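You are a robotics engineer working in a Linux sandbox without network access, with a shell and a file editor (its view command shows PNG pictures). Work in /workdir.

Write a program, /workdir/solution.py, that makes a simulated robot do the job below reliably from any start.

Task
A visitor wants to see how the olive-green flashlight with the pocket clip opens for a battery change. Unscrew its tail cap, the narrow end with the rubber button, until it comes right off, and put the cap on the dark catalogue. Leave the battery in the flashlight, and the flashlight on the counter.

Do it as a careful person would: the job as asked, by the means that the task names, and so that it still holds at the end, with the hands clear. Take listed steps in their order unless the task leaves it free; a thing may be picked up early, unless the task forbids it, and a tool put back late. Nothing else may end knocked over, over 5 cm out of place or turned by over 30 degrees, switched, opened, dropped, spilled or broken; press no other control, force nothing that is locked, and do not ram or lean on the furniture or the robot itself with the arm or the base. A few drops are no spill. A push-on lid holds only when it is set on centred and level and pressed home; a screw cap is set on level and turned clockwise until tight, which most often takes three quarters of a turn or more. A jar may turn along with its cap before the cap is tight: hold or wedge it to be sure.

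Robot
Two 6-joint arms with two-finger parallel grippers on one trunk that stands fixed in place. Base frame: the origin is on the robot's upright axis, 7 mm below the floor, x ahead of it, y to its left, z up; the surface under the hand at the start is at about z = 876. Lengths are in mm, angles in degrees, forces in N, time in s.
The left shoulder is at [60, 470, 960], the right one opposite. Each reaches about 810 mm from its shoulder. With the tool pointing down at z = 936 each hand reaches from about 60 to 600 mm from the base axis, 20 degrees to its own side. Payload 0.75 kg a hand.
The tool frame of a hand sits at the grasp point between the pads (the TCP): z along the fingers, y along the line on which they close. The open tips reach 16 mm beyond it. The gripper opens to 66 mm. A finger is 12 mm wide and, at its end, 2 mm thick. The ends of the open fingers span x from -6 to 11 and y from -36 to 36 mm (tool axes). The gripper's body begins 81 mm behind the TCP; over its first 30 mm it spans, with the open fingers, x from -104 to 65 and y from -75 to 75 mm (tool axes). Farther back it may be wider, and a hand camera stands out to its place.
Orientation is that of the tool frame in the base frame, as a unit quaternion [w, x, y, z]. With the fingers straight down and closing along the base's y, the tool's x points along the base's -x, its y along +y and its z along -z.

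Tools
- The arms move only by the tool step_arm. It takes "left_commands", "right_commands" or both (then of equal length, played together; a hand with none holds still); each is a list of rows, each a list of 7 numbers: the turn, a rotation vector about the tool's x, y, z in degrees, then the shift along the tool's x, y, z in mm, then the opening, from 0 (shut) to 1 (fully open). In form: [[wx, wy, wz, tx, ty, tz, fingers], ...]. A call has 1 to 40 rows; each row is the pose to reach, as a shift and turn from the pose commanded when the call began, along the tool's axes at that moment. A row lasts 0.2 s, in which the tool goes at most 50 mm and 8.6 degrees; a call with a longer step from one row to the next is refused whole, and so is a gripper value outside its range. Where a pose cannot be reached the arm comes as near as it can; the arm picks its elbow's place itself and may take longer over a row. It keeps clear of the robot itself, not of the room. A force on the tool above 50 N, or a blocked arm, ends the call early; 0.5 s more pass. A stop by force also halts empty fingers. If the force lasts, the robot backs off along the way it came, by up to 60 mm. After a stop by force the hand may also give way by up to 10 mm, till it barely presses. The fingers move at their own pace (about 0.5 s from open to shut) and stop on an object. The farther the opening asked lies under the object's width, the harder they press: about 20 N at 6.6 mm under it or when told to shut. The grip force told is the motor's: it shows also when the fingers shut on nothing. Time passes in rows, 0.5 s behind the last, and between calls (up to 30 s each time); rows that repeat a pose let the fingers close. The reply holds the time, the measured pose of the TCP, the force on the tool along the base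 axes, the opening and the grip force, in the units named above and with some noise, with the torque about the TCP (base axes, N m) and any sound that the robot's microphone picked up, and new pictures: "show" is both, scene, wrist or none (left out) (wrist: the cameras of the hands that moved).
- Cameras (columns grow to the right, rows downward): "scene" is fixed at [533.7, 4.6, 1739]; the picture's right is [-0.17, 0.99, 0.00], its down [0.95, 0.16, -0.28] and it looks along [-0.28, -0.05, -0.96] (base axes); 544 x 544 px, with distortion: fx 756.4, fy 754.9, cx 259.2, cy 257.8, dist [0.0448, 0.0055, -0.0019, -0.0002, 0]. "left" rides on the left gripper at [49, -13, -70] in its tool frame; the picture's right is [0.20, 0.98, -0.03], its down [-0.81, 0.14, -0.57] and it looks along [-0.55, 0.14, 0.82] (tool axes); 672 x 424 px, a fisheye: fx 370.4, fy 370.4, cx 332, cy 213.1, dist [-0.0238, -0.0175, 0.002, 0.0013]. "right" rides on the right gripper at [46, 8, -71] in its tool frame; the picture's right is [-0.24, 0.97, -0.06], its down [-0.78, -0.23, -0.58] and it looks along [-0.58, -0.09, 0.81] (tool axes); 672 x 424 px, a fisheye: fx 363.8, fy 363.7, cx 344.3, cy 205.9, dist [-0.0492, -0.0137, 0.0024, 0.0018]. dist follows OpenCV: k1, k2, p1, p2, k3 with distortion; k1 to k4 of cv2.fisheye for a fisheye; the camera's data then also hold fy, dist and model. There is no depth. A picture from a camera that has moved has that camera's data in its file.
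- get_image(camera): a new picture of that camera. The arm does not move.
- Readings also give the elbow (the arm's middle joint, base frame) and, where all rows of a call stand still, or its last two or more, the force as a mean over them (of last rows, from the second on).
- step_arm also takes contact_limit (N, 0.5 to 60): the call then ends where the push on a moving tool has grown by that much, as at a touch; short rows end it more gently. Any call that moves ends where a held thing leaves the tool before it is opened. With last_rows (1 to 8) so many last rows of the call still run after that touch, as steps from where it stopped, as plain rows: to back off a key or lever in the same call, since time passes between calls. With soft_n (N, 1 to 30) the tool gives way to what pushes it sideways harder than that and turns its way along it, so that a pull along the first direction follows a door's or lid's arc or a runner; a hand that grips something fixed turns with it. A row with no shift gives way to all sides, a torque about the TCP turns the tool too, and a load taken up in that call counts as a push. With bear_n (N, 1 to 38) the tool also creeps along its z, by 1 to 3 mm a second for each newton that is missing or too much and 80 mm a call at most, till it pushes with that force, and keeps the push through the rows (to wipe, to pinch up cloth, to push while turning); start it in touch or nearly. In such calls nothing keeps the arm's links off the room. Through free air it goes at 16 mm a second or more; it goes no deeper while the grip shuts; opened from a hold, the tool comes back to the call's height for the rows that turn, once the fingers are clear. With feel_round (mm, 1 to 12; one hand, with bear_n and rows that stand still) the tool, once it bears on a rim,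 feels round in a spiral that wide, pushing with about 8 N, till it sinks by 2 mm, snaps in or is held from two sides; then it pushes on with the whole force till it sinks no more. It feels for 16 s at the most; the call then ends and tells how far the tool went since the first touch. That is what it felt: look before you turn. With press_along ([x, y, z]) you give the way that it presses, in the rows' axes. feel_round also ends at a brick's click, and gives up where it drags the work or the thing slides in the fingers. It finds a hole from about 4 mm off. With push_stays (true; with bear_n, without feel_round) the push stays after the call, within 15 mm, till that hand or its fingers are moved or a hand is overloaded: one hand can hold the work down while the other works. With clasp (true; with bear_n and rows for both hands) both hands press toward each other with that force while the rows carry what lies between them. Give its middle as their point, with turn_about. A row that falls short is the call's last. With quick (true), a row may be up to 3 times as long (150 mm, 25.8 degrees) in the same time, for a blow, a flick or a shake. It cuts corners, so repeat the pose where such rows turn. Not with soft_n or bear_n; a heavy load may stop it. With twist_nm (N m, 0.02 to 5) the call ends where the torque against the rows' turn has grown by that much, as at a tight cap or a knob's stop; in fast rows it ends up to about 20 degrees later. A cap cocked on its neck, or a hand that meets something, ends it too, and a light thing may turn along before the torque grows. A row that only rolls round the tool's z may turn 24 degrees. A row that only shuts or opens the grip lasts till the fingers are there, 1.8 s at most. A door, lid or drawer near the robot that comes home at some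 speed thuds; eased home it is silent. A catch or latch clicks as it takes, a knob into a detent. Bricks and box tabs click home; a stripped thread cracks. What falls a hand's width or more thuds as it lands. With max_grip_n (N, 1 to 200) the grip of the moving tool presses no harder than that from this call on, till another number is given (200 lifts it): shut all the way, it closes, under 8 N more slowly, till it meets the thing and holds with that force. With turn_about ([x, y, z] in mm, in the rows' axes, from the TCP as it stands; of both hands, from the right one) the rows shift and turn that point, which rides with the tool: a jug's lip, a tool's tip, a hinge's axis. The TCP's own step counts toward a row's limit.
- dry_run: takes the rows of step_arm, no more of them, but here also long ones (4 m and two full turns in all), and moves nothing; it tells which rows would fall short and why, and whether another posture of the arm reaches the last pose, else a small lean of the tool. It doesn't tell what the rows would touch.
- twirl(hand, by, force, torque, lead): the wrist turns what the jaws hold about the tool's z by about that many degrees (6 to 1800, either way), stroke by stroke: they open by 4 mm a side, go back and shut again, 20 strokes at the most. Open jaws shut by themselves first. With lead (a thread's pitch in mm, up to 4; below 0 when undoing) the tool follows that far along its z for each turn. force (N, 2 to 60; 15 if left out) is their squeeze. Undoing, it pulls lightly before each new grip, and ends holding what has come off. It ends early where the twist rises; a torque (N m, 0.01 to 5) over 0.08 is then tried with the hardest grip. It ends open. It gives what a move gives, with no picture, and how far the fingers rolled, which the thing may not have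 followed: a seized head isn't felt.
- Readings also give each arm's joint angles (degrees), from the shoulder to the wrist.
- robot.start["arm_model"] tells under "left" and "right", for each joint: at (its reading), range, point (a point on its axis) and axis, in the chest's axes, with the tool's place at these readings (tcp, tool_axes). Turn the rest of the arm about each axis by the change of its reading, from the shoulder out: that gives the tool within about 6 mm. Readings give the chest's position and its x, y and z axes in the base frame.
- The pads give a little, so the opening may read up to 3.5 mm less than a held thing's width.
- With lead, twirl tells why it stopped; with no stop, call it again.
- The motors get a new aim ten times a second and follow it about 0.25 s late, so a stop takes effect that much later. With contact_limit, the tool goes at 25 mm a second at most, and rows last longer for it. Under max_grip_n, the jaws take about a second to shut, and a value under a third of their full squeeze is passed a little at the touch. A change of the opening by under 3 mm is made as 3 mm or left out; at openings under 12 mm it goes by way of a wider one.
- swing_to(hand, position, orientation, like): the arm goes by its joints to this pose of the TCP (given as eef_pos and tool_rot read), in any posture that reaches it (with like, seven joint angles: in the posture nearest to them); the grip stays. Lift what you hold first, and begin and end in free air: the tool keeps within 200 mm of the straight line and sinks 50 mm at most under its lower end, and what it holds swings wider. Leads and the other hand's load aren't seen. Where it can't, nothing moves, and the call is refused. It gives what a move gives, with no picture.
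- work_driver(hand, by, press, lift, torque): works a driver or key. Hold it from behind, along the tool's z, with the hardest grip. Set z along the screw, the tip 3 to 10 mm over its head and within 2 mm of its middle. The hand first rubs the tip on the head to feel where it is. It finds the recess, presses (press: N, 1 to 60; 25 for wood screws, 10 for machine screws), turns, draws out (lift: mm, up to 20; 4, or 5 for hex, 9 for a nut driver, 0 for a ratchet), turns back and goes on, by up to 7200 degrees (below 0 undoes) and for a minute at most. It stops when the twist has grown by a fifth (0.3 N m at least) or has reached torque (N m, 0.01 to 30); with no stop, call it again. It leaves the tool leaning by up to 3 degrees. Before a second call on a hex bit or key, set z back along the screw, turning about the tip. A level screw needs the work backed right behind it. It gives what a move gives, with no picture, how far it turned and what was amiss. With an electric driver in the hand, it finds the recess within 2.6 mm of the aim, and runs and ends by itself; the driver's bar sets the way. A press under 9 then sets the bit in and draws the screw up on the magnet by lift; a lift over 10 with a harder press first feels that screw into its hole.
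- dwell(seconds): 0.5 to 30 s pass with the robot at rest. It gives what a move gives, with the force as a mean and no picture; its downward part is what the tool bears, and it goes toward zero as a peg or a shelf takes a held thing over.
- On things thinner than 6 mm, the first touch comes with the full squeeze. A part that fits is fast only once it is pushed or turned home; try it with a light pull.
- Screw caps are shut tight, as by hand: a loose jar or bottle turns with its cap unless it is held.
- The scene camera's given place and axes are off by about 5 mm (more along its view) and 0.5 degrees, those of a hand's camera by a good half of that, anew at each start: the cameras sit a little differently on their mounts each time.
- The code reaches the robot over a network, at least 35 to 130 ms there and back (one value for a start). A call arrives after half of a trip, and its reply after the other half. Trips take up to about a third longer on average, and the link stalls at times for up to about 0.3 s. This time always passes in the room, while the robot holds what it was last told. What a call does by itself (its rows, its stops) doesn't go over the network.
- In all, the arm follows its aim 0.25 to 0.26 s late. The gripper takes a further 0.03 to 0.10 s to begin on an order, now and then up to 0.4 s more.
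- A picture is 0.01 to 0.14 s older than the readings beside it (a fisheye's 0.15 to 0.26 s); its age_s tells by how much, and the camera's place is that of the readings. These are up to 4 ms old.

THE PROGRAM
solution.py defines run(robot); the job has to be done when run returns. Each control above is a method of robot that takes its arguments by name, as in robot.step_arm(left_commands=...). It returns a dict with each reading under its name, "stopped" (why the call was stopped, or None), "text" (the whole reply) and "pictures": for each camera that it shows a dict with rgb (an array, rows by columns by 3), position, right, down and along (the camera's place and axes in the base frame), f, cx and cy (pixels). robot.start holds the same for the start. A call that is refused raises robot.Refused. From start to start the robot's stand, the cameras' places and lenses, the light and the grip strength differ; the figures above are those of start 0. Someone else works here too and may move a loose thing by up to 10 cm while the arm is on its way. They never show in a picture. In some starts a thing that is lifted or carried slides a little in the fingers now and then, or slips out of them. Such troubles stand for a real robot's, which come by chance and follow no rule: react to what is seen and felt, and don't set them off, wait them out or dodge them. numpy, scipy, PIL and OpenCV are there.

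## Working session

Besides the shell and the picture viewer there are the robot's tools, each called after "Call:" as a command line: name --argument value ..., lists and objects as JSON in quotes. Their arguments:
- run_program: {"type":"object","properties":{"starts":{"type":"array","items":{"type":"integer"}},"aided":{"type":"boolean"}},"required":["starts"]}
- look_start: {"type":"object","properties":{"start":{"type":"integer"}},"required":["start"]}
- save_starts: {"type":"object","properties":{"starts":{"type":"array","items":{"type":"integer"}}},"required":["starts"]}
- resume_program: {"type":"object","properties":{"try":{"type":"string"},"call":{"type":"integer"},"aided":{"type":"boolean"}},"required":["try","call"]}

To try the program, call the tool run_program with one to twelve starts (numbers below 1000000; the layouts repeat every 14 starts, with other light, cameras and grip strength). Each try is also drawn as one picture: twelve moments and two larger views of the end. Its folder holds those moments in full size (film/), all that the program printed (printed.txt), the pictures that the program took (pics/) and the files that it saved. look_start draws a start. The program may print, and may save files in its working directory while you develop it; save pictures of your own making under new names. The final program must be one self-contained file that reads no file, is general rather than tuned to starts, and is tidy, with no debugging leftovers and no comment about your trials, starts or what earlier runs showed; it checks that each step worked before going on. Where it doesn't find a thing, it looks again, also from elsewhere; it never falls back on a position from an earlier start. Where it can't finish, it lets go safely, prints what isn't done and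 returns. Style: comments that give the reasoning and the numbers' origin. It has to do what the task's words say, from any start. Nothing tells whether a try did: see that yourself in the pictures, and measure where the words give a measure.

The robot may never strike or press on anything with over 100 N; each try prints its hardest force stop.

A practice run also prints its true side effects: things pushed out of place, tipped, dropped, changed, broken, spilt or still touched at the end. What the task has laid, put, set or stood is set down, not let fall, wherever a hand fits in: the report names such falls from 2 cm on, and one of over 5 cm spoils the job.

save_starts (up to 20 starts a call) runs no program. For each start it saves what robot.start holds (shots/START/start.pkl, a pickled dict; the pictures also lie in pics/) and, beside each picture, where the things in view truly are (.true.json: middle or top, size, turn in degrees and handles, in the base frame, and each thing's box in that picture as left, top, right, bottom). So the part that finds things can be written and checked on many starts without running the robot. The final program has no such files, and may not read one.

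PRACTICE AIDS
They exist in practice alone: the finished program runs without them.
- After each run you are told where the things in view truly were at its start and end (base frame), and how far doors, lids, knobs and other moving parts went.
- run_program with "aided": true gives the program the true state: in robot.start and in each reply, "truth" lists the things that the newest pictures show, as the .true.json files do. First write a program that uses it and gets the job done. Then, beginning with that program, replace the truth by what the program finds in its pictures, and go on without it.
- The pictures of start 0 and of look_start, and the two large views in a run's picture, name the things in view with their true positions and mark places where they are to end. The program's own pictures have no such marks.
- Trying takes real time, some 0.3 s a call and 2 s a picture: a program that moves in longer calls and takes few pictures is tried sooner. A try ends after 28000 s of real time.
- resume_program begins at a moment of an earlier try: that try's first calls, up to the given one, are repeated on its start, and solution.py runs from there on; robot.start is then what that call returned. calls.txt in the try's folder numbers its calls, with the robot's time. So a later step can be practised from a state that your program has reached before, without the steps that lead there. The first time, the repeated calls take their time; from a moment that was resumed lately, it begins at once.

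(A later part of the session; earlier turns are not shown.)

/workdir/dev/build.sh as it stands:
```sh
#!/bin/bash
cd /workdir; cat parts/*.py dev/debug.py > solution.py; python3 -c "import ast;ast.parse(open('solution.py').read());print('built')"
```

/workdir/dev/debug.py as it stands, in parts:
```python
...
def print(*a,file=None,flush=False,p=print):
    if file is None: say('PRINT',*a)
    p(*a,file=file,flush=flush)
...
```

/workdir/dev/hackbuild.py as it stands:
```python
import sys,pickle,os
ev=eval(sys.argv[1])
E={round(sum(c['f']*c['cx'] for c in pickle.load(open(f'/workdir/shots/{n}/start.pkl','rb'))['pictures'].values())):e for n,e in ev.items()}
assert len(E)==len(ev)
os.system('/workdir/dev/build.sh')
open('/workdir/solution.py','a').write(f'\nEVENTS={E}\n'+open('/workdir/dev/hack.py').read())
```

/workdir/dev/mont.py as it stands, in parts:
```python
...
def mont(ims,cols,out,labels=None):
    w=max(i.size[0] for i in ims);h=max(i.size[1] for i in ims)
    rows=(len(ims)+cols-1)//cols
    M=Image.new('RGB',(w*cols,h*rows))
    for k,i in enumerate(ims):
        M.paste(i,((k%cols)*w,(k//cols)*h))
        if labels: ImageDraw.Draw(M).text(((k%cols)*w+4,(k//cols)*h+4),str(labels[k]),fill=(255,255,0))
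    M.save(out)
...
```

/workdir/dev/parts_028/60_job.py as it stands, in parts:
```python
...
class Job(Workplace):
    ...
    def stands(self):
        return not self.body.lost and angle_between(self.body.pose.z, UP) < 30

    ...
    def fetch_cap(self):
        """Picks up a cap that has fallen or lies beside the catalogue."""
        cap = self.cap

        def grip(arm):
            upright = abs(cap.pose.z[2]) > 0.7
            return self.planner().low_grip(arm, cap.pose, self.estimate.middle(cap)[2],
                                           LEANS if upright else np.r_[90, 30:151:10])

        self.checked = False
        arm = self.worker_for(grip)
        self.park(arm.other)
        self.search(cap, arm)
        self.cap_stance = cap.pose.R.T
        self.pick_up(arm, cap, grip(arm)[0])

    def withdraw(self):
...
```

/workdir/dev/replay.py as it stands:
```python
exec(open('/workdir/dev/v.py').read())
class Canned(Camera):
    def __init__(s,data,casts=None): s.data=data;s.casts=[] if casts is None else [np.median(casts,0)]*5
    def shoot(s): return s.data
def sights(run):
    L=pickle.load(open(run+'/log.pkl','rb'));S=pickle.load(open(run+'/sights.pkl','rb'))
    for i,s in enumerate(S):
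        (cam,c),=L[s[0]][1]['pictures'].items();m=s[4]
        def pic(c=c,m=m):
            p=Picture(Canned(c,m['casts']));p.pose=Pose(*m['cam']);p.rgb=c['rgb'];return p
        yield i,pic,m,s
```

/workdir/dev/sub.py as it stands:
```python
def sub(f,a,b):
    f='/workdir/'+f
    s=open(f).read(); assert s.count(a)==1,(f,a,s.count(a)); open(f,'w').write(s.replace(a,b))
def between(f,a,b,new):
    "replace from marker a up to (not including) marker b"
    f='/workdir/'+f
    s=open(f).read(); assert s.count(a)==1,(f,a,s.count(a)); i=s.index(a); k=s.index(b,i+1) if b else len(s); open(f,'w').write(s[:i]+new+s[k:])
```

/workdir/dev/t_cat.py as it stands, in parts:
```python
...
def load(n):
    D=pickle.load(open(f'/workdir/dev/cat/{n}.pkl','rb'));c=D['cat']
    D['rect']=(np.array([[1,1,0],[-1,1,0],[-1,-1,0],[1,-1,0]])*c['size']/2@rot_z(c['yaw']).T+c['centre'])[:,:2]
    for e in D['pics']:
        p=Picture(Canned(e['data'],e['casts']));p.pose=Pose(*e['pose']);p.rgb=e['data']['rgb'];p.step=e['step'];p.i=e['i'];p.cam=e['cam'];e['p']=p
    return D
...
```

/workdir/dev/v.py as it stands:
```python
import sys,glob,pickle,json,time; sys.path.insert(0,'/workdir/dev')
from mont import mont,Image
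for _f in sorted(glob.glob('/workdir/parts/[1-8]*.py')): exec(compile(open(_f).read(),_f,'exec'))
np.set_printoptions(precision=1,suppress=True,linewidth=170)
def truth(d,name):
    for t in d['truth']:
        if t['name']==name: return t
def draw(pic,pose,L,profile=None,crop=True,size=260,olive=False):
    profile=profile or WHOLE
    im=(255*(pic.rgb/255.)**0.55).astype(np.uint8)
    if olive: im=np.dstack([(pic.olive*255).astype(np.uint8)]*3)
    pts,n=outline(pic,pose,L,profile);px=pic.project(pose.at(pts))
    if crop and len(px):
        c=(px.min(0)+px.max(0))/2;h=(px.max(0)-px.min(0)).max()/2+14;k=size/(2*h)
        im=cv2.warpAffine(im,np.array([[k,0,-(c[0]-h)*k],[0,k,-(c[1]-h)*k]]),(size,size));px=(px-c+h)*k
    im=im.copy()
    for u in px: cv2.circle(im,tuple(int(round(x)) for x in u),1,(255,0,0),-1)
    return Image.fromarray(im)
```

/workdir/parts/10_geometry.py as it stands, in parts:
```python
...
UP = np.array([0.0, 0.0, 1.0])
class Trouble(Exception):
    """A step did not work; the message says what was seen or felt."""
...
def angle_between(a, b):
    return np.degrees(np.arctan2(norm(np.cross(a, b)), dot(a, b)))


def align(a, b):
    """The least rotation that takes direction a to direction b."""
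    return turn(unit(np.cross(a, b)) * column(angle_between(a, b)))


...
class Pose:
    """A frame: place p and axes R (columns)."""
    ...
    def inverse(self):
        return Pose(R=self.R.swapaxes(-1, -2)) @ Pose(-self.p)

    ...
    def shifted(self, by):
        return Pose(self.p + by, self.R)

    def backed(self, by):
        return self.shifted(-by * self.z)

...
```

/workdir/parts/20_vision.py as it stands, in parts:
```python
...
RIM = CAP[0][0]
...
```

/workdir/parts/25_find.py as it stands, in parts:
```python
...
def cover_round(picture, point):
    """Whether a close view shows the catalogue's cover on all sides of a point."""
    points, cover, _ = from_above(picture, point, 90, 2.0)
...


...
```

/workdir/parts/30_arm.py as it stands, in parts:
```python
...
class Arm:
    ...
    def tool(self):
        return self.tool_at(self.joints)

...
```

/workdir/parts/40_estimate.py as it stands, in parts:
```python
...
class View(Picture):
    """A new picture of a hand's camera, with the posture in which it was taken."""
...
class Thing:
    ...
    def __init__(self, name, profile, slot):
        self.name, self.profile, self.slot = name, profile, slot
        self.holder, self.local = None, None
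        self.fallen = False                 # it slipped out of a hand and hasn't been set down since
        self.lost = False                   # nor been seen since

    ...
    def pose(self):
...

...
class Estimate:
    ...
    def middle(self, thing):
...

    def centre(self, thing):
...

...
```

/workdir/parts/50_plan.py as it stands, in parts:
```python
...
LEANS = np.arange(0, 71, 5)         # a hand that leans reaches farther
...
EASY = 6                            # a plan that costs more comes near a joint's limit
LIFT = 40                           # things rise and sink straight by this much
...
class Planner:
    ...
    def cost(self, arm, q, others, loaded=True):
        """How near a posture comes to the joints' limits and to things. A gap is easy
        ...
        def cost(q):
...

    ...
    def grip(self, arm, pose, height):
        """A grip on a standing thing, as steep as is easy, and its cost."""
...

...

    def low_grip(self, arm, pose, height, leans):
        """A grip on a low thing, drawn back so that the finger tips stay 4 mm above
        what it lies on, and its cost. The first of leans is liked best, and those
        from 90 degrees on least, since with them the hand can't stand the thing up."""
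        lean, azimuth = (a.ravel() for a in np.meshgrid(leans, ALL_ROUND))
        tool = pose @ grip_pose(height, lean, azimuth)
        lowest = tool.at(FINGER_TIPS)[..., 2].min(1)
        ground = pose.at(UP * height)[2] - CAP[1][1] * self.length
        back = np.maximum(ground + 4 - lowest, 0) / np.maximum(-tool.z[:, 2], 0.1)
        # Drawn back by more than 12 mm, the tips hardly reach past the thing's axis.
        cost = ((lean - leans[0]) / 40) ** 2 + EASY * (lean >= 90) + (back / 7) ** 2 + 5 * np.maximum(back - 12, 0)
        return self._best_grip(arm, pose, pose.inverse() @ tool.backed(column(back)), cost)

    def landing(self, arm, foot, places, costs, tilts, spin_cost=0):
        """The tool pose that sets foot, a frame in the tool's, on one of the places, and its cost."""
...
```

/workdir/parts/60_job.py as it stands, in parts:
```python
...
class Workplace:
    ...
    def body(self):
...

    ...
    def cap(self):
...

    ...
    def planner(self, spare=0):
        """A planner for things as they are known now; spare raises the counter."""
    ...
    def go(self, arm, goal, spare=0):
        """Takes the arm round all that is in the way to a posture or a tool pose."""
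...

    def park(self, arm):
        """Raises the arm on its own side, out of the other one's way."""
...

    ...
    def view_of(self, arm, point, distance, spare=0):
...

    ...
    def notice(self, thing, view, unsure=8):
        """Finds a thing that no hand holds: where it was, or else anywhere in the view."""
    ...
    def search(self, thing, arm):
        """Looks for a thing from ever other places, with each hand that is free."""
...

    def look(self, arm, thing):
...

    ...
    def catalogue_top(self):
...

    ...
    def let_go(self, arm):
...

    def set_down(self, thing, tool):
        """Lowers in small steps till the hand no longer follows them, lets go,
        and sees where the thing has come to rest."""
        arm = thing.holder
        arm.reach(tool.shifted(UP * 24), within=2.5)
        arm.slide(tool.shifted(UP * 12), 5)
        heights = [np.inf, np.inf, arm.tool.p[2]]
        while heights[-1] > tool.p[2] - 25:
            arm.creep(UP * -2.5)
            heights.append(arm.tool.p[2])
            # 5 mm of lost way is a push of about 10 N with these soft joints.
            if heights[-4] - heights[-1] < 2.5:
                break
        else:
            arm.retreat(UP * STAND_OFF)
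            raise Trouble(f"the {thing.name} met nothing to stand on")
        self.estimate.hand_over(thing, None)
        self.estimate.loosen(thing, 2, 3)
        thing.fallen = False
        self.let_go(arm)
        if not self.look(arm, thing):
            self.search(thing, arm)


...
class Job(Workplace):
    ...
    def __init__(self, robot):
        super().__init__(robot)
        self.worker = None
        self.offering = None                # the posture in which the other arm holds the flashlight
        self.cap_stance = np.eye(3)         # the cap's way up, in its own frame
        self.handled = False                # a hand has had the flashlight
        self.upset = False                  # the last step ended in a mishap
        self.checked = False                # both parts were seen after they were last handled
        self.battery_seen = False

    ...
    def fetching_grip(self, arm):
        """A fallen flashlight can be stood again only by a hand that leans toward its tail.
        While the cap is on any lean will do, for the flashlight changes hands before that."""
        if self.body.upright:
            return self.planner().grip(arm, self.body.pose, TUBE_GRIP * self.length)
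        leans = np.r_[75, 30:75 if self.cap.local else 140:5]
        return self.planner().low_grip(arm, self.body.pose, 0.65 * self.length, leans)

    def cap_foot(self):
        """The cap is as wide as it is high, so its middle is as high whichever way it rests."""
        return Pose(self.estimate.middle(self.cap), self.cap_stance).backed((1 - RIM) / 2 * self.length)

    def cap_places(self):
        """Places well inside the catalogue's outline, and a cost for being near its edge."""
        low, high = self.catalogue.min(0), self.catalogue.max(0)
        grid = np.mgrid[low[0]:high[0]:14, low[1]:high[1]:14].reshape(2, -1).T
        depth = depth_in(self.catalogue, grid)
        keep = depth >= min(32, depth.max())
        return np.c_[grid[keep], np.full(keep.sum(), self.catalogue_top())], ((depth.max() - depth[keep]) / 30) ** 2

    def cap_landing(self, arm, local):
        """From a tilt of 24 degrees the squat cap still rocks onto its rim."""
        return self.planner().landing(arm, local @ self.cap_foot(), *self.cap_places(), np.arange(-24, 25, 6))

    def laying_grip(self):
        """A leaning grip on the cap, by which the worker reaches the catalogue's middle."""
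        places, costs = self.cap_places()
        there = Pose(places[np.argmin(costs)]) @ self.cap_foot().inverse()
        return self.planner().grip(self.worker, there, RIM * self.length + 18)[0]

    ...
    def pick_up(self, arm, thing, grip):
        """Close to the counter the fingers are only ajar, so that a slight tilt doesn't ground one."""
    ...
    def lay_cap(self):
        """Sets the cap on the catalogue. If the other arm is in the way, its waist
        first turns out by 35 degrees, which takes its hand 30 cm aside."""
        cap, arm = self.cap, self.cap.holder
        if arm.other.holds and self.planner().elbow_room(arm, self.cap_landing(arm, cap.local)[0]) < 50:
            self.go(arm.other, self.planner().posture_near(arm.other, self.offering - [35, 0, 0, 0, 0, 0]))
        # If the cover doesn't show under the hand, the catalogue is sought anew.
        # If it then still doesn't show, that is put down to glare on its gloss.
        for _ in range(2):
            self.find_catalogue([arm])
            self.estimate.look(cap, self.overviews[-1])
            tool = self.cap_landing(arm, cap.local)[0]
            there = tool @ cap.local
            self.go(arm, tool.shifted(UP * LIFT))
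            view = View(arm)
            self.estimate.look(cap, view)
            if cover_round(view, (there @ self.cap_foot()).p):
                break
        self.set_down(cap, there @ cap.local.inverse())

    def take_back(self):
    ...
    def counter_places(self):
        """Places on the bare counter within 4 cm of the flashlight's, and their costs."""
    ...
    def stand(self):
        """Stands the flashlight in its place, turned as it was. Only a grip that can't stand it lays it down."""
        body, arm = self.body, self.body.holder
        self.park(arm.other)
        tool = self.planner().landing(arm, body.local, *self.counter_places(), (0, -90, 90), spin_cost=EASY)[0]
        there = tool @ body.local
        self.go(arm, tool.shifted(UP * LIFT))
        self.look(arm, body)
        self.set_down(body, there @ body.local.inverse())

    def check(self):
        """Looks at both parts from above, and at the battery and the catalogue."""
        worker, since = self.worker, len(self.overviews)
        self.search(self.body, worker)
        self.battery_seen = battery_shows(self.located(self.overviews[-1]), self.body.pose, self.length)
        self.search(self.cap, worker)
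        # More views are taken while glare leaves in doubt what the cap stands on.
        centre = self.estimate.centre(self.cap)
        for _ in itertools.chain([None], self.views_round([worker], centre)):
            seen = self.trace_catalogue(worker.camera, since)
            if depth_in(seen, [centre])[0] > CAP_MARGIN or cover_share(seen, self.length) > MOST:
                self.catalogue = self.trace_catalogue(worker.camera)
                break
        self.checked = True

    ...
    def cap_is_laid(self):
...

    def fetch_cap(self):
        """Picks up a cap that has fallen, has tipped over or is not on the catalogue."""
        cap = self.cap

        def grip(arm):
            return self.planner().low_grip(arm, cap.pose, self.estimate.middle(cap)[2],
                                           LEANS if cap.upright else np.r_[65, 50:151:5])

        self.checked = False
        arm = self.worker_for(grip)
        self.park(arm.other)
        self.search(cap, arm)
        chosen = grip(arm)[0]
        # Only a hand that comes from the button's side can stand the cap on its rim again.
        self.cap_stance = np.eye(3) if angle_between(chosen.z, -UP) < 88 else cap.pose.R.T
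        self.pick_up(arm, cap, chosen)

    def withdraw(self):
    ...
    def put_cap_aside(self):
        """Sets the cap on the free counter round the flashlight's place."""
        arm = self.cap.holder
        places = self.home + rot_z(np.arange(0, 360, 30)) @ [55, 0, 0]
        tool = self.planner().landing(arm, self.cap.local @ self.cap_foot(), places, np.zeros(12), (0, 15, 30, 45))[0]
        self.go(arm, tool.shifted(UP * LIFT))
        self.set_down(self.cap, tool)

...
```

View /workdir/dev/m0.png

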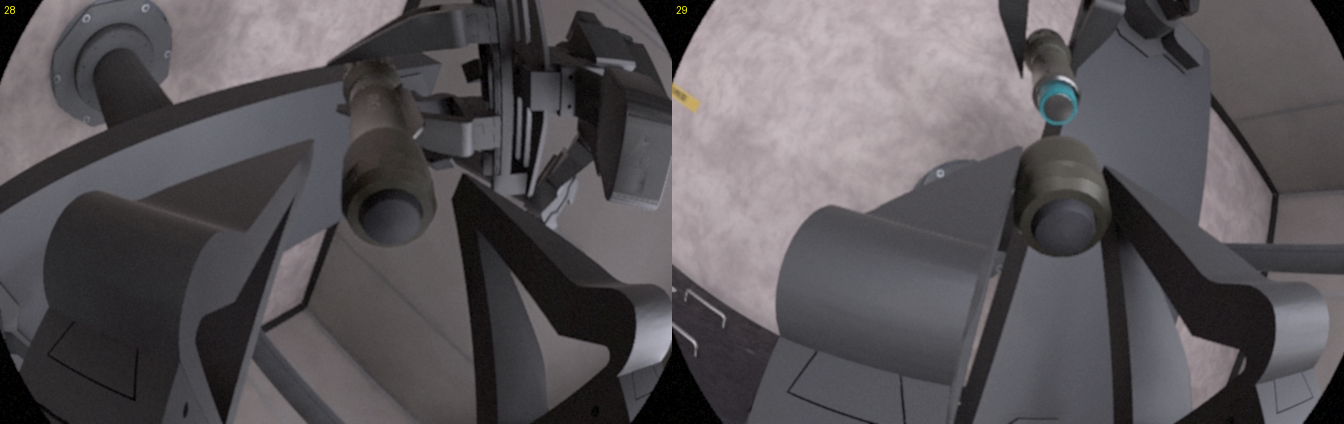

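```bash
cd /workdir && sed -n '104,121p' runs/031_start16/dbg.txt | grep settle; cat > dev/t_hold.py <<'EOF'
# where the cap sits in the hand right after it is lifted off (in the nominal tool frame, by the camera's given mount)
exec(open('/workdir/dev/replay.py').read())
import re
ims=[];lab=[]
for run in sys.argv[1:]:
    L=pickle.load(open(run+'/log.pkl','rb'));S=pickle.load(open(run+'/sights.pkl','rb'))
    s=[s for s in S if s[4]['profile']=='OPEN']
    if not s: continue
    s=s[0];(cam,c),=L[s[0]][1]['pictures'].items()
    im=(255*(c['rgb']/255.)**0.6).astype(np.uint8)
    ims.append(Image.fromarray(im[60:330,220:500]).resize((200,193)));lab.append(run[5:]+cam[0])
mont(ims,7,'dev/m0.png',lab)
EOF
python3 dev/t_hold.py runs/031_start16 runs/028_start16 runs/029_start* runs/025_start* runs/031_start3{2,4} 
```

```text
[121 218s]   settle l [-0.5 0.8 -1.2] q [34 16 56 43 88 -145]
[128 227s]   settle l [0.4 -0.5 0.9] q [36 16 59 43 83 -146]
[137 253s]   settle l [0.2 -1.1 0.1] q [36 16 60 43 83 -146]
[146 278s]   settle l [0.1 0 0.7] q [36 16 59 43 84 -145]Traceback (most recent call last):
  File "/workdir/dev/t_hold.py", line 6, in <module>
    L=pickle.load(open(run+'/log.pkl','rb'));S=pickle.load(open(run+'/sights.pkl','rb'))
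                  ~~~~^^^^^^^^^^^^^^^^^^^^^
FileNotFoundError: [Errno 2] No such file or directory: 'runs/029_start3010/log.pkl'
```

View /workdir/dev/m0.png

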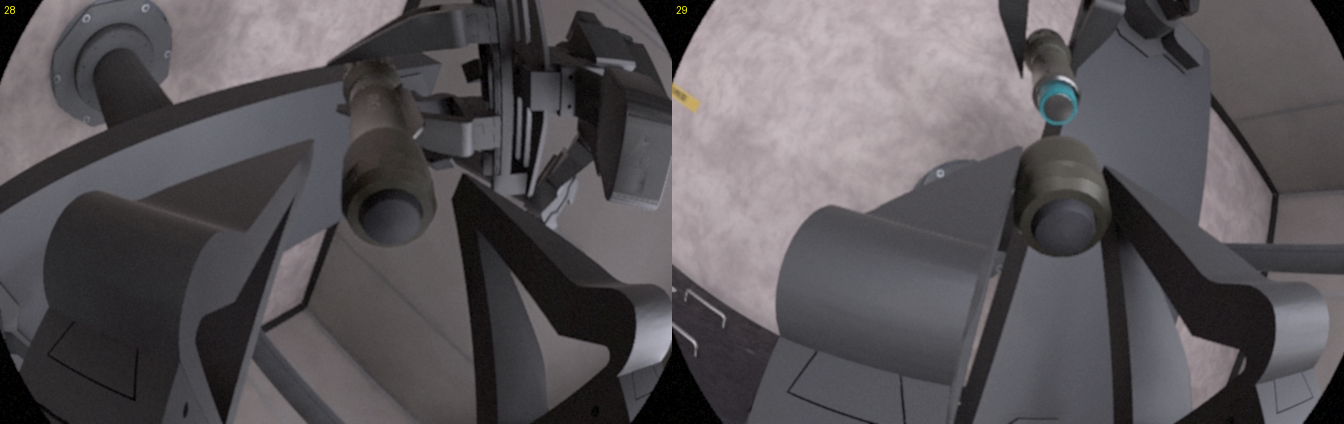

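```bash
cd /workdir && python3 dev/t_hold.py runs/031_start16 runs/028_start{14,19,28,35} runs/025_start* runs/024_start* runs/031_start3{2,4} && echo ok
```

```text
ok
```

View /workdir/dev/m0.png

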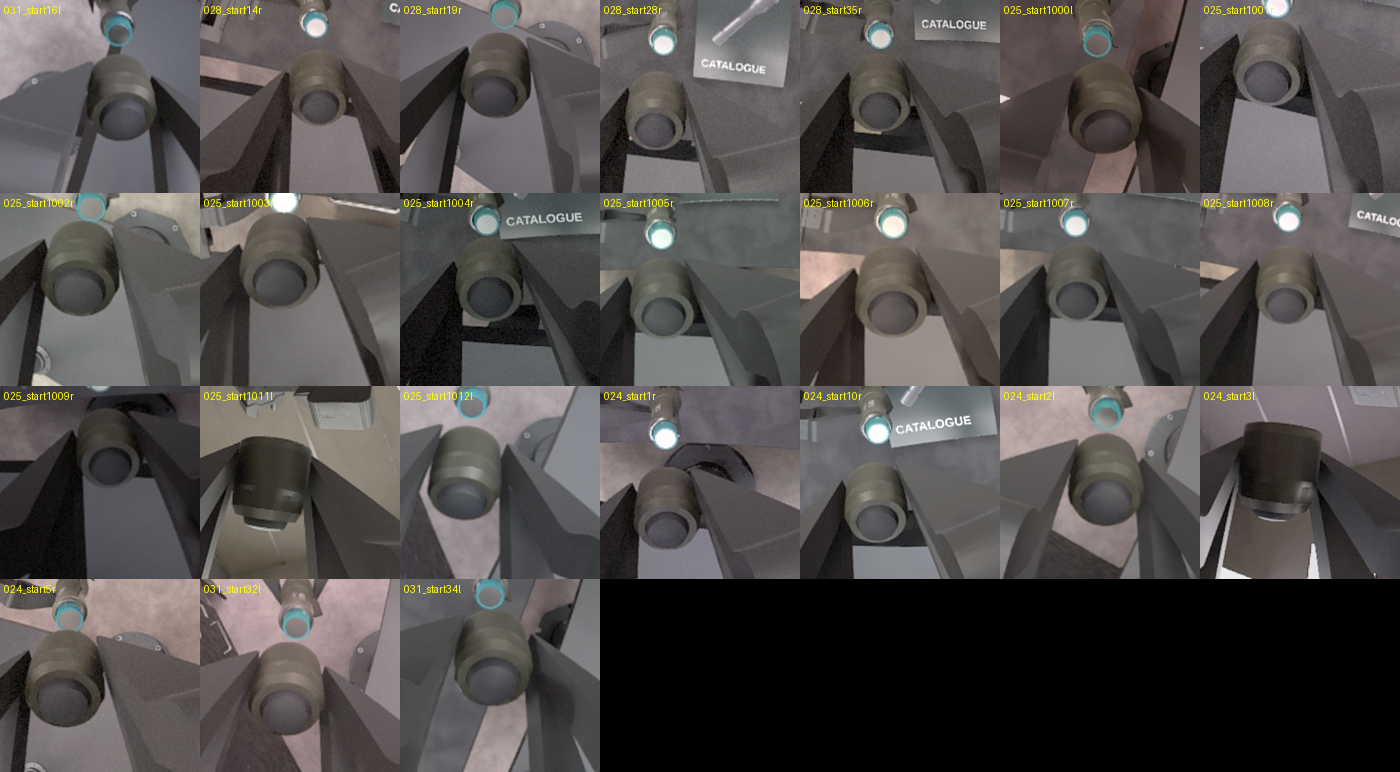

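```bash
cd /workdir && grep -v "settle\|trace" runs/031_start37/dbg.txt | sed -n '/\*\* DROP/,$p' | sed -n '/FETCH_CAP/,$p' | head -48 | cut -c1-200
```

```text
[144 289s] FETCH_CAP
[144 289s]  landing l [412 -627 1022] cost 2367.0 lean 24
[144 289s]  landing r [456 -677 1023] cost 1.3 lean 0
[144 289s] SEARCH
[145 293s]  go r [437 -664 1152] q [-26 6 66 -2 94 -3]
[146 293s]   see#30 r cap ok0 0.53/0.57 inn [-1 1 0 1 -1] L 147.8 tilt 93 err [0 -6 -8] 0
[146 293s]   notice cap True [494 -697 1010] [-0.6 -0.8 -0.1]
[147 295s]   fingers r 44 -> 43.9 F [-11.1 6.6 -9.8]
[148 299s]  go r [488 -707 1081] q [-32 29 44 8 105 98]
[149 299s]   see#31 r cap ok0 0.47/0.43 inn [-6 2 4 1 -1] L 147.3 tilt 93 err [-6 -3 -4] 0
[152 304s]   see#32 r cap NO0 0.23/0.40 inn [1 0 0 0 -1] L 147.3 tilt 93 err [-6 -3 -4] 0
[154 307s]   see#33 r cap ok0 0.44/0.45 inn [0 -1 -2 0 -1] L 147.3 tilt 92 err [-6 -3 -4] 0
[156 309s]   see#34 r cap ok0 0.49/0.49 inn [-1 0 1 0 0] L 147.2 tilt 92 err [-6 -3 -3] 0
[160 315s]   fingers r 0 -> 25.2 F [-16.6 10.9 -0.5]
[162 317s]   see#35 r cap ok0 0.49/0.62 inn [-1 0 3 0 0] L 146.9 tilt 92 err [-7 -3 -2] 0
[162 317s] LAY_CAP
[163 321s]  go r [504 -604 1147] q [-14 3 75 -6 73 79]
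[164 321s]   see#36 r cap ok0 0.44/0.43 inn [0 1 1 0 0] L 146.8 tilt 75 err [-4 -4 0] 33
[164 321s]  landing r [546 -724 1020] cost 25.6 lean 62
[165 326s]  go r [545 -725 1055] q [-22 7 102 -59 20 61]
[166 326s]   see#37 r cap NO0 0.41/0.27 inn [-1 0 0 0 0] L 146.8 tilt 24 err [-2 -4 3] 68
[166 326s]   cover_round False 47 [544.9 -725.7 1004.7]
[167 330s]  go r [465 -619 1152] q [-18 -14 99 -5 48 88]
[168 330s]   see#38 r cap ok0 0.45/0.46 inn [0 0 0 0 0] L 146.8 tilt 80 err [-4 -4 0] 48
[168 330s]  landing r [546 -697 1020] cost 27.9 lean 62
[169 336s]  go r [546 -697 1061] q [-17 5 104 -64 24 67]
[170 336s]   see#39 r cap ok3 0.72/0.54 inn [7 -5 7 -2 47] L 146.8 tilt 69 err [4 -9 9] 68
[170 336s]   cover_round False 49 [544.9 -698.6 1004.7]
[170 336s] SET_DOWN
[171 341s] !! step_arm stopped in row 21 (right hand): the arm was blocked (forearm on something outside); the commanded pose is now the measured one ["right joints allow a turn about the tool's z of:
[172 342s] PRINT Mishap: the right arm stopped (stopped in row 21 (right hand): the arm was blocked (forearm on something outside); the commanded pose is now the measured one).
[172 342s] RECOVER
[173 343s]   fingers l 66 -> 66.0 F [-3.8 -1 -12.7]
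[174 344s]   fingers r 0 -> 24.8 F [-0.7 0.2 6]
[174 344s] LAY_CAP
[175 351s]  go r [499 -598 1139] q [-3 -5 95 -39 55 143]
[176 351s]   see#40 r cap ok3 0.79/0.72 inn [3 7 4 1 4] L 147.1 tilt 114 err [-9 -8 -1] 52
[176 351s]  landing r [545 -724 1010] cost 706.8 lean 109
[176 351s] PRINT Mishap: no clear way for the right arm.
[176 351s] RECOVER
[177 354s]   fingers l 66 -> 66.0 F [-4 -0.4 -12.5]
[178 356s]   fingers r 0 -> 24.8 F [-13.4 1.1 -9]
[178 356s] LAY_CAP
[179 358s]  go r [507 -613 1140] q [-6 -3 90 -34 57 136]
[180 358s]   see#41 r cap ok0 0.86/0.74 inn [0 2 1 1 1] L 147.1 tilt 116 err [-9 -8 0] 50
[180 358s]  landing r [545 -725 1011] cost 692.3 lean 110
[180 358s] PRINT Mishap: no clear way for the right arm.
[180 358s] RECOVER
```

View /workdir/runs/031_start37/film.png

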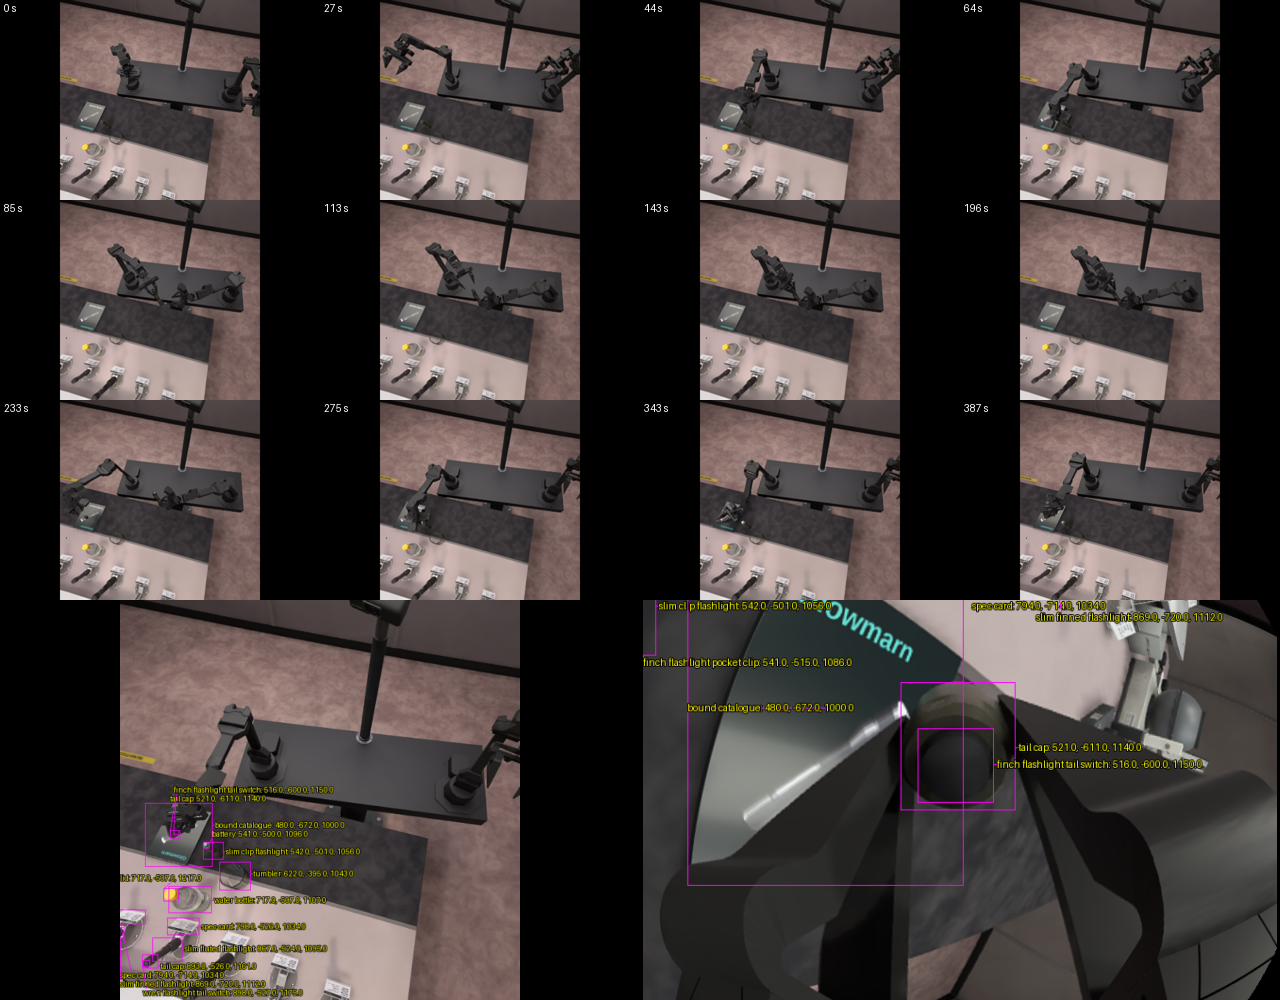

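```bash
cd /workdir && for r in runs/02[3-5]_start*; do grep -B6 -m1 SET_DOWN $r/dbg.txt | grep landing | tail -1 | sed 's/.*cost//' ; done | sort -n | tail -4; python3 - <<'EOF'
exec(open('dev/sub.py').read())
sub('parts/50_plan.py',"""        what it lies on, and its cost. The first of leans is liked best, and those
        from 90 degrees on least, since with them the hand can't stand the thing up.\"\"\"
""","""        what it lies on, and its cost. With more than the lean most, the hand's camera
        would meet the counter before the thing stands.\"\"\"
""")
sub('parts/50_plan.py',"def low_grip(self, arm, pose, height, leans):","def low_grip(self, arm, pose, height, leans, most):")
sub('parts/50_plan.py',"""        cost = ((lean - leans[0]) / 40) ** 2 + EASY * (lean >= 90) + (back / 7) ** 2 + 5 * np.maximum(back - 12, 0)
""","""        cost = ((back / 7) ** 2 + 5 * np.maximum(back - 12, 0)
                + (angle_between(tool.z, -UP) / 40) ** 2 + EASY * (lean > most))
""")
f='parts/60_job.py'
sub(f,"""        self.cap_stance = np.eye(3)         # the cap's way up, in its own frame
""","")
sub(f,"""        leans = np.r_[75, 30:75 if self.cap.local else 140:5]
        return self.planner().low_grip(arm, self.body.pose, 0.65 * self.length, leans)
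""","""        leans = np.arange(30, 76 if self.cap.local else 140, 5)
        return self.planner().low_grip(arm, self.body.pose, 0.65 * self.length, leans, most=75)
""")
between(f,"    def cap_foot(self):","    def cap_places(self):",'''    def cap_foot(self, up=UP):
        """The cap is as wide as it is high, so its middle is as high whichever side is up."""
        return Pose(self.estimate.middle(self.cap), align(UP, up)).backed((1 - RIM) / 2 * self.length)

''')
between(f,"    def cap_landing(self, arm, local):","    def laying_grip(self):",'''    def cap_landing(self, arm, local, choices=None):
        """From a tilt of 24 degrees the squat cap still rocks onto its rim. A hand that
        can't stand it up lays it down as it hangs, so that it can be taken anew."""
        planner, (places, costs) = self.planner(), choices or self.cap_places()
        ways = [planner.landing(arm, local @ self.cap_foot(up), places, costs + toll, np.arange(-24, 25, 6))
                for up, toll in ((UP, 0), (-local.R[2], 3 * EASY))]
        return min(ways, key=lambda way: way[1])

''')
sub(f,"""            return self.planner().low_grip(arm, cap.pose, self.estimate.middle(cap)[2],
                                           LEANS if cap.upright else np.r_[65, 50:151:5])
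""","""            leans = LEANS if cap.upright else np.arange(50, 151, 5)
            return self.planner().low_grip(arm, cap.pose, self.estimate.middle(cap)[2], leans, most=65)
""")
sub(f,"""        chosen = grip(arm)[0]
        # Only a hand that comes from the button's side can stand the cap on its rim again.
        self.cap_stance = np.eye(3) if angle_between(chosen.z, -UP) < 88 else cap.pose.R.T
        self.pick_up(arm, cap, chosen)
""","""        self.pick_up(arm, cap, grip(arm)[0])
""")
sub(f,"""        tool = self.planner().landing(arm, self.cap.local @ self.cap_foot(), places, np.zeros(12), (0, 15, 30, 45))[0]
""","""        tool = self.cap_landing(arm, self.cap.local, (places, np.zeros(len(places))))[0]
""")
EOF
grep -n "cap_stance" parts/*.py dev/*.py | grep -v good
```

```text
 2.0 lean 6
 2.5 lean 1
 25.9 lean 55
 52.0 lean 59
```

```bash
cd /workdir && for r in $(ls -d runs/0*_start* ); do l=$(grep -B8 -m1 SET_DOWN $r/dbg.txt 2>/dev/null | grep landing | tail -1); case "$l" in *"lean "[2-9][0-9]*) echo $r $l;; esac; done; for r in 024_start3 025_start1011; do echo == $r; sed -n '/UNSCREW/,/TAKE_BACK/p' runs/$r/dbg.txt | grep -v "trace" | sed -n '/landing/,$p' | cut -c1-150; done
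```

```text
runs/024_start3 [119 241s] landing l [575 -35 1005] cost 52.0 lean 59
runs/025_start1011 [118 248s] landing l [498 -94 1013] cost 25.9 lean 55
runs/026_start2005 [128 262s] landing l [562 -33 1017] cost 74.8 lean 60
runs/030_start31 [155 309s] landing l [581 127 1104] cost 2.7 lean 43
runs/031_start40 [137 275s] landing r [549 -66 996] cost 0.5 lean 29
== 024_start3
[99 199s]  landing l [535 -32 1006] cost 175.8 lean 24
[102 204s]   fingers l 44 -> 44.2 F [1.4 -0.2 0.3]
[104 208s]   fingers l 66 -> 66.0 F [2.9 -5.4 1]
[104 208s]  grip l cost 82.7 lean 60 az 45
[105 216s]  go l [339 182 1218] q [16 -1 94 83 92 -122]
[107 218s]   see#18 l fla ok0 0.75/0.67 inn [3 1 2 2 0] L 148.1 tilt 37 err [-3 1 -2] 38
[108 220s]   settle l [-2.1 -0.2 0.1] q [22 -1 95 83 86 -123]
[109 220s]   see#19 l fla ok0 0.82/0.67 inn [0 1 0 0 -1] L 148.1 tilt 37 err [-3 2 -2] 38
[111 224s]   settle l [-0.1 0.6 -0.2] q [27 -1 95 84 81 -124]
[112 225s]   fingers l 0 -> 23.5 F [5 -1.4 -2.4]
[116 230s]   see#20 l fla NO0 0.00/0.37 inn [0 0 0 0 0] L 148.2 tilt 37 err [-3 1 -2] 38
[116 230s] LAY_CAP
[116 230s]  landing l [527 -81 1006] cost 51.9 lean 60
[117 236s]  go r [601 -202 1113] q [15 30 50 40 69 -64]
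[118 241s]  go l [516 12 1123] q [41 33 41 14 60 -149]
[119 241s]   see#21 l cap ok0 0.95/0.94 inn [0 3 2 -1 -1] L 148.4 tilt 93 err [-3 0 -12] 94
[119 241s]  landing l [575 -35 1005] cost 52.0 lean 59
[120 247s]  go l [572 -36 1044] q [40 47 38 28 42 -32]
[121 247s]   see#22 l cap ok0 0.66/0.58 inn [-1 1 0 0 -1] L 148.4 tilt 1 err [-1 -1 -10] 1
[121 247s]   cover_round True 31 [573.6 -33.5 987.7]
[121 247s] SET_DOWN
[126 254s]   settle l [1.4 1 1.6] q [40 46 41 29 39 -35]
[128 257s]   creep [575.2 -34.5 1009.3] [6.6 -6.2 6.8] 23.5
[129 258s]   creep [575.1 -34.6 1006.7] [7.1 -5.1 6.9] 23.5
[130 258s]   creep [575.3 -35 1005.6] [10.9 -8.5 7.8] 23.5
[131 259s]   creep [576 -35.4 1005.4] [18 -12.5 9.7] 23.5
[132 260s]   creep [575.9 -35.4 1005.4] [18.9 -15.7 11.1] 23.5
[134 263s]   fingers l 44 -> 44.5 F [11.5 -8 0.5]
[136 266s]   fingers l 66 -> 66.0 F [20.8 -14.1 0.8]
[137 266s]   see#23 l cap ok0 0.82/0.82 inn [1 0 0 -1 -1] L 148.4 tilt 1 err [-2 0 -9] 0
[137 266s] TAKE_BACK
== 025_start1011
[95 196s]  landing l [548 -21 1014] cost 199.1 lean 24
[98 201s]   fingers l 44 -> 43.7 F [5.9 -5.2 8.4]
[100 205s]   fingers l 66 -> 65.5 F [-9.1 9.1 -18.9]
[100 205s]  grip l cost 39.7 lean 50 az 38
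[101 213s]  go l [347 211 1243] q [14 -7 88 67 87 -110]
[103 214s]   see#18 l fla ok0 0.51/0.70 inn [1 1 0 0 0] L 149.1 tilt 34 err [-4 5 -2] 34
[105 218s]   settle l [-2.5 0.8 -1.1] q [20 -7 90 67 80 -111]
[106 218s]   see#19 l fla ok0 0.75/0.74 inn [0 0 0 0 1] L 149.1 tilt 33 err [-4 5 -2] 34
[107 221s]   settle l [0.2 0.5 0.6] q [24 -6 91 66 75 -110]
[108 222s]   fingers l 0 -> 25.0 F [0.6 2.1 5]
[112 228s]   see#20 l fla NO0 0.00/0.37 inn [0 0 0 0 0] L 149.1 tilt 33 err [-3 5 -2] 34
[112 228s] LAY_CAP
[112 228s]  landing l [539 -27 1013] cost 43.1 lean 50
[113 234s]  go r [654 -193 1119] q [16 37 41 37 60 -66]
[114 238s]  go l [463 12 1123] q [51 24 54 -9 58 -130]
[116 244s]  go l [349 362 1401] q [20 -16 50 1 90 0]
[117 248s]  go l [402 86 1209] q [40 10 59 23 73 74]
[118 248s]   see#21 l cap ok0 0.84/0.88 inn [2 -1 -2 -1 -1] L 149.1 tilt 70 err [-4 4 -3] 69
[118 248s]  landing l [498 -94 1013] cost 25.9 lean 55
[119 255s]  go l [498 -95 1049] q [52 45 38 4 42 -5]
[120 255s]   see#22 l cap ok0 0.84/0.80 inn [1 -1 0 0 -1] L 149.1 tilt 6 err [-2 5 -3] 10
[120 255s]   cover_round True 32 [499.6 -96.7 995.6]
[120 255s] SET_DOWN
[124 260s]   settle l [-0.7 0.5 -0.5] q [52 44 42 4 39 -5]
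[126 263s]   creep [498.9 -93.8 1023.1] [21.7 -28.9 4.4] 25.2
[127 264s]   creep [498.4 -93.3 1019.4] [22.7 -28.5 2.4] 25.2
[128 265s]   creep [498.2 -93.1 1018.2] [22.3 -28.3 3.5] 25.2
[129 266s]   creep [498.5 -93.5 1017.8] [21.1 -25.9 2.9] 25.2
[130 267s]   creep [498 -93.3 1014.3] [20.3 -25.7 2.5] 25.2
[131 268s]   creep [497.6 -92.9 1014.1] [20.7 -26.2 3.7] 25.2
[132 269s]   creep [497.6 -92.9 1014.2] [20.9 -25.5 4.8] 25.2
[133 270s]   creep [497.6 -92.8 1014.2] [20.4 -24.8 5.8] 25.2
[135 272s]   fingers l 44 -> 44.1 F [4.7 -5.5 0.4]
[137 276s]   fingers l 66 -> 65.9 F [16 -20.8 3.9]
[138 276s]   see#23 l cap ok0 0.82/0.90 inn [1 -2 -3 1 2] L 149.0 tilt 7 err [-2 4 -1] 0
[138 276s] TAKE_BACK
```

```bash
cd /workdir && python3 - <<'EOF'
exec(open('dev/sub.py').read())
f='parts/60_job.py'
sub(f,'''    def set_down(self, thing, tool):
''','''    def hover(self, thing, landing):
        """Takes a held thing over the place that landing() chooses; gives the tool pose
        that sets it down, and a view. If it has swung in the fingers, the choice is made anew."""
        arm = thing.holder
        for _ in range(3):
            planned = landing()[0]
            there = planned @ thing.local
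            self.go(arm, planned.shifted(UP * LIFT))
            view = View(arm)
            self.estimate.look(thing, view)
            tool = there @ thing.local.inverse()
            if angle_between(tool.z, planned.z) < 10:
                return tool, view
        raise Trouble(f"the {thing.name} keeps swinging in the fingers")

    def set_down(self, thing, tool):
''')
sub(f,"""            tool = self.cap_landing(arm, cap.local)[0]
            there = tool @ cap.local
            self.go(arm, tool.shifted(UP * LIFT))
            view = View(arm)
            self.estimate.look(cap, view)
            if cover_round(view, (there @ self.cap_foot()).p):
                break
        self.set_down(cap, there @ cap.local.inverse())
""","""            tool, view = self.hover(cap, lambda: self.cap_landing(arm, cap.local))
            if cover_round(view, np.r_[tool.p[:2], self.catalogue_top()]):
                break
        self.set_down(cap, tool)
""")
between(f,"        body, arm = self.body, self.body.holder\n        self.park(arm.other)\n        tool =","    def check(self):",'''        body, arm = self.body, self.body.holder

        def landing():
            return self.planner().landing(arm, body.local, *self.counter_places(), (0, -90, 90), spin_cost=EASY)

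        self.park(arm.other)
        self.set_down(body, self.hover(body, landing)[0])

''')
EOF
dev/build.sh; for s in 3 0 2; do OMP_NUM_THREADS=1 timeout 190 python3 dev/mock.py $s 2>&1 | tail -2 | cut -c1-200; done
```

```text
built
== 3 FETCH PASS_ON [meet [351 76 1104] tilt 34] UNSCREW [land l 189.1 lean 24] [land l 207.1 lean 24] LAY_CAP [land l 41.7 lean 50] [land l 207.3 lean 24] [land l 31.4 lean 50] [land l 92.2 lean 24] T
   calls 120 21s cap depth [68] body [594 117 992] [0 0 100] yaw -11
== 0 FETCH PASS_ON [meet [396 -102 1006] tilt 21] UNSCREW [land r 1.2 lean 0] [land r 19.2 lean 0] LAY_CAP [land r 1.2 lean 0] [land r 19.2 lean 0] [land r 1.2 lean 0] [land r 19.2 lean 0] TAKE_BACK S
   calls 109 15s cap depth [66] body [489 -45 882] [0 0 100] yaw 0
== 2 FETCH PASS_ON [meet [284 141 1082] tilt 31] UNSCREW [land l 1.4 lean 0] [land l 19.4 lean 0] LAY_CAP [land l 1.4 lean 0] [land l 19.4 lean 0] [land l 1.2 lean 0] [land l 19.2 lean 0] TAKE_BACK ST
   calls 106 15s cap depth [70] body [118 836 971] [0 0 100] yaw 0
```

```bash
cd /workdir && python3 - <<'EOF'
exec(open('dev/sub.py').read())
f='parts/60_job.py'
between(f,"        planner, (places, costs) = self.planner(), choices or self.cap_places()","    def laying_grip(self):",'''        planner, choices = self.planner(), choices or self.cap_places()
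        stood, laid = (planner.landing(arm, local @ self.cap_foot(up), *choices, np.arange(-24, 25, 6))
                       for up in (UP, -local.R[2]))
        return laid if stood[1] > 3 * EASY and laid[1] < 2 * EASY else stood

''')
EOF
cat > /tmp/b.py <<'EOF'
import pickle,re,sys
for r in sys.argv[1:]:
    T=open(r+'/dbg.txt').read().split('\n');i=[k for k,l in enumerate(T) if 'SET_DOWN' in l][0]
    go=[l for l in T[:i] if ' go ' in l][-1];z1=float(re.search(r'go . \[(.*?)\]',go).group(1).split()[2])
    k=int([l for l in T[:i] if 'cover_round' in l][-1].split()[4])
    j=[n for n,l in enumerate(T) if n>i and 'fingers' in l][0];z2=float(re.search(r'creep \[(.*?)\]',T[j-1]).group(1).split()[2])
    L=pickle.load(open(r+'/log.pkl','rb'))
    c=[[t for t in L[n][1]['truth'] if t['name']=='tail cap'] for n in (k,k+1)];c=[min(x,key=lambda t:t['centre'][2]) for x in c]
    print(r,'hand sank',round(z1-z2,1),'cap sank',c[0]['centre'][2]-c[1]['centre'][2],c[0]['tilt'])
EOF
python3 /tmp/b.py runs/024_start3 runs/025_start1011 runs/026_start2005 runs/025_start100[0-4]
```

```text
runs/024_start3 hand sank 38.6 cap sank 39.0 1
runs/025_start1011 hand sank 34.8 cap sank 37.0 10
runs/026_start2005 hand sank 46.3 cap sank 47.0 0
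runs/025_start1000 hand sank 40.3 cap sank 40.0 1
runs/025_start1001 hand sank 32.0 cap sank 33.0 5
runs/025_start1002 hand sank 36.2 cap sank 36.0 1
runs/025_start1003 hand sank 45.1 cap sank 45.0 2
runs/025_start1004 hand sank 27.2 cap sank 27.0 1
```

```bash
cd /workdir && python3 - <<'EOF'
exec(open('dev/sub.py').read())
f='parts/60_job.py'
sub(f,"""        thing.fallen = False
        self.let_go(arm)
        if not self.look(arm, thing):
            self.search(thing, arm)
""","""        # What is let go at a slant rocks or rolls before it rests.
        thing.fallen, thing.lost = False, angle_between(thing.pose.z, UP) > 13
        self.let_go(arm)
        if not self.notice(thing, View(arm)):
            self.search(thing, arm)
""")
sub(f,"""        self.search(cap, arm)
        self.pick_up(arm, cap, grip(arm)[0])
""","""        # One view can mistake which way up so squat a thing is, so it is found afresh, from nearer.
        cap.lost = True
        if not self.notice(cap, self.view_of(arm, self.estimate.centre(cap), 170)):
            self.search(cap, arm)
        if not self.cap_is_laid():
            self.pick_up(arm, cap, grip(arm)[0])
""")
sub('parts/40_estimate.py',"# nor been seen since","# its pose can't be trusted, so it has to be found afresh")
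EOF
OMP_NUM_THREADS=1 timeout 190 python3 dev/mock.py 3 2>&1 | tail -1 | cut -c1-200
python3 dev/hackbuild.py "{37:('drop','lay_cap',-90,1),40:('drop','lay_cap',-90,1),18:('drop','lay_cap',-90,1),39:('drop','lay_cap',-90,1)}"
```

```text
   calls 120 19s cap depth [68] body [594 117 992] [0 0 100] yaw -11
built
```

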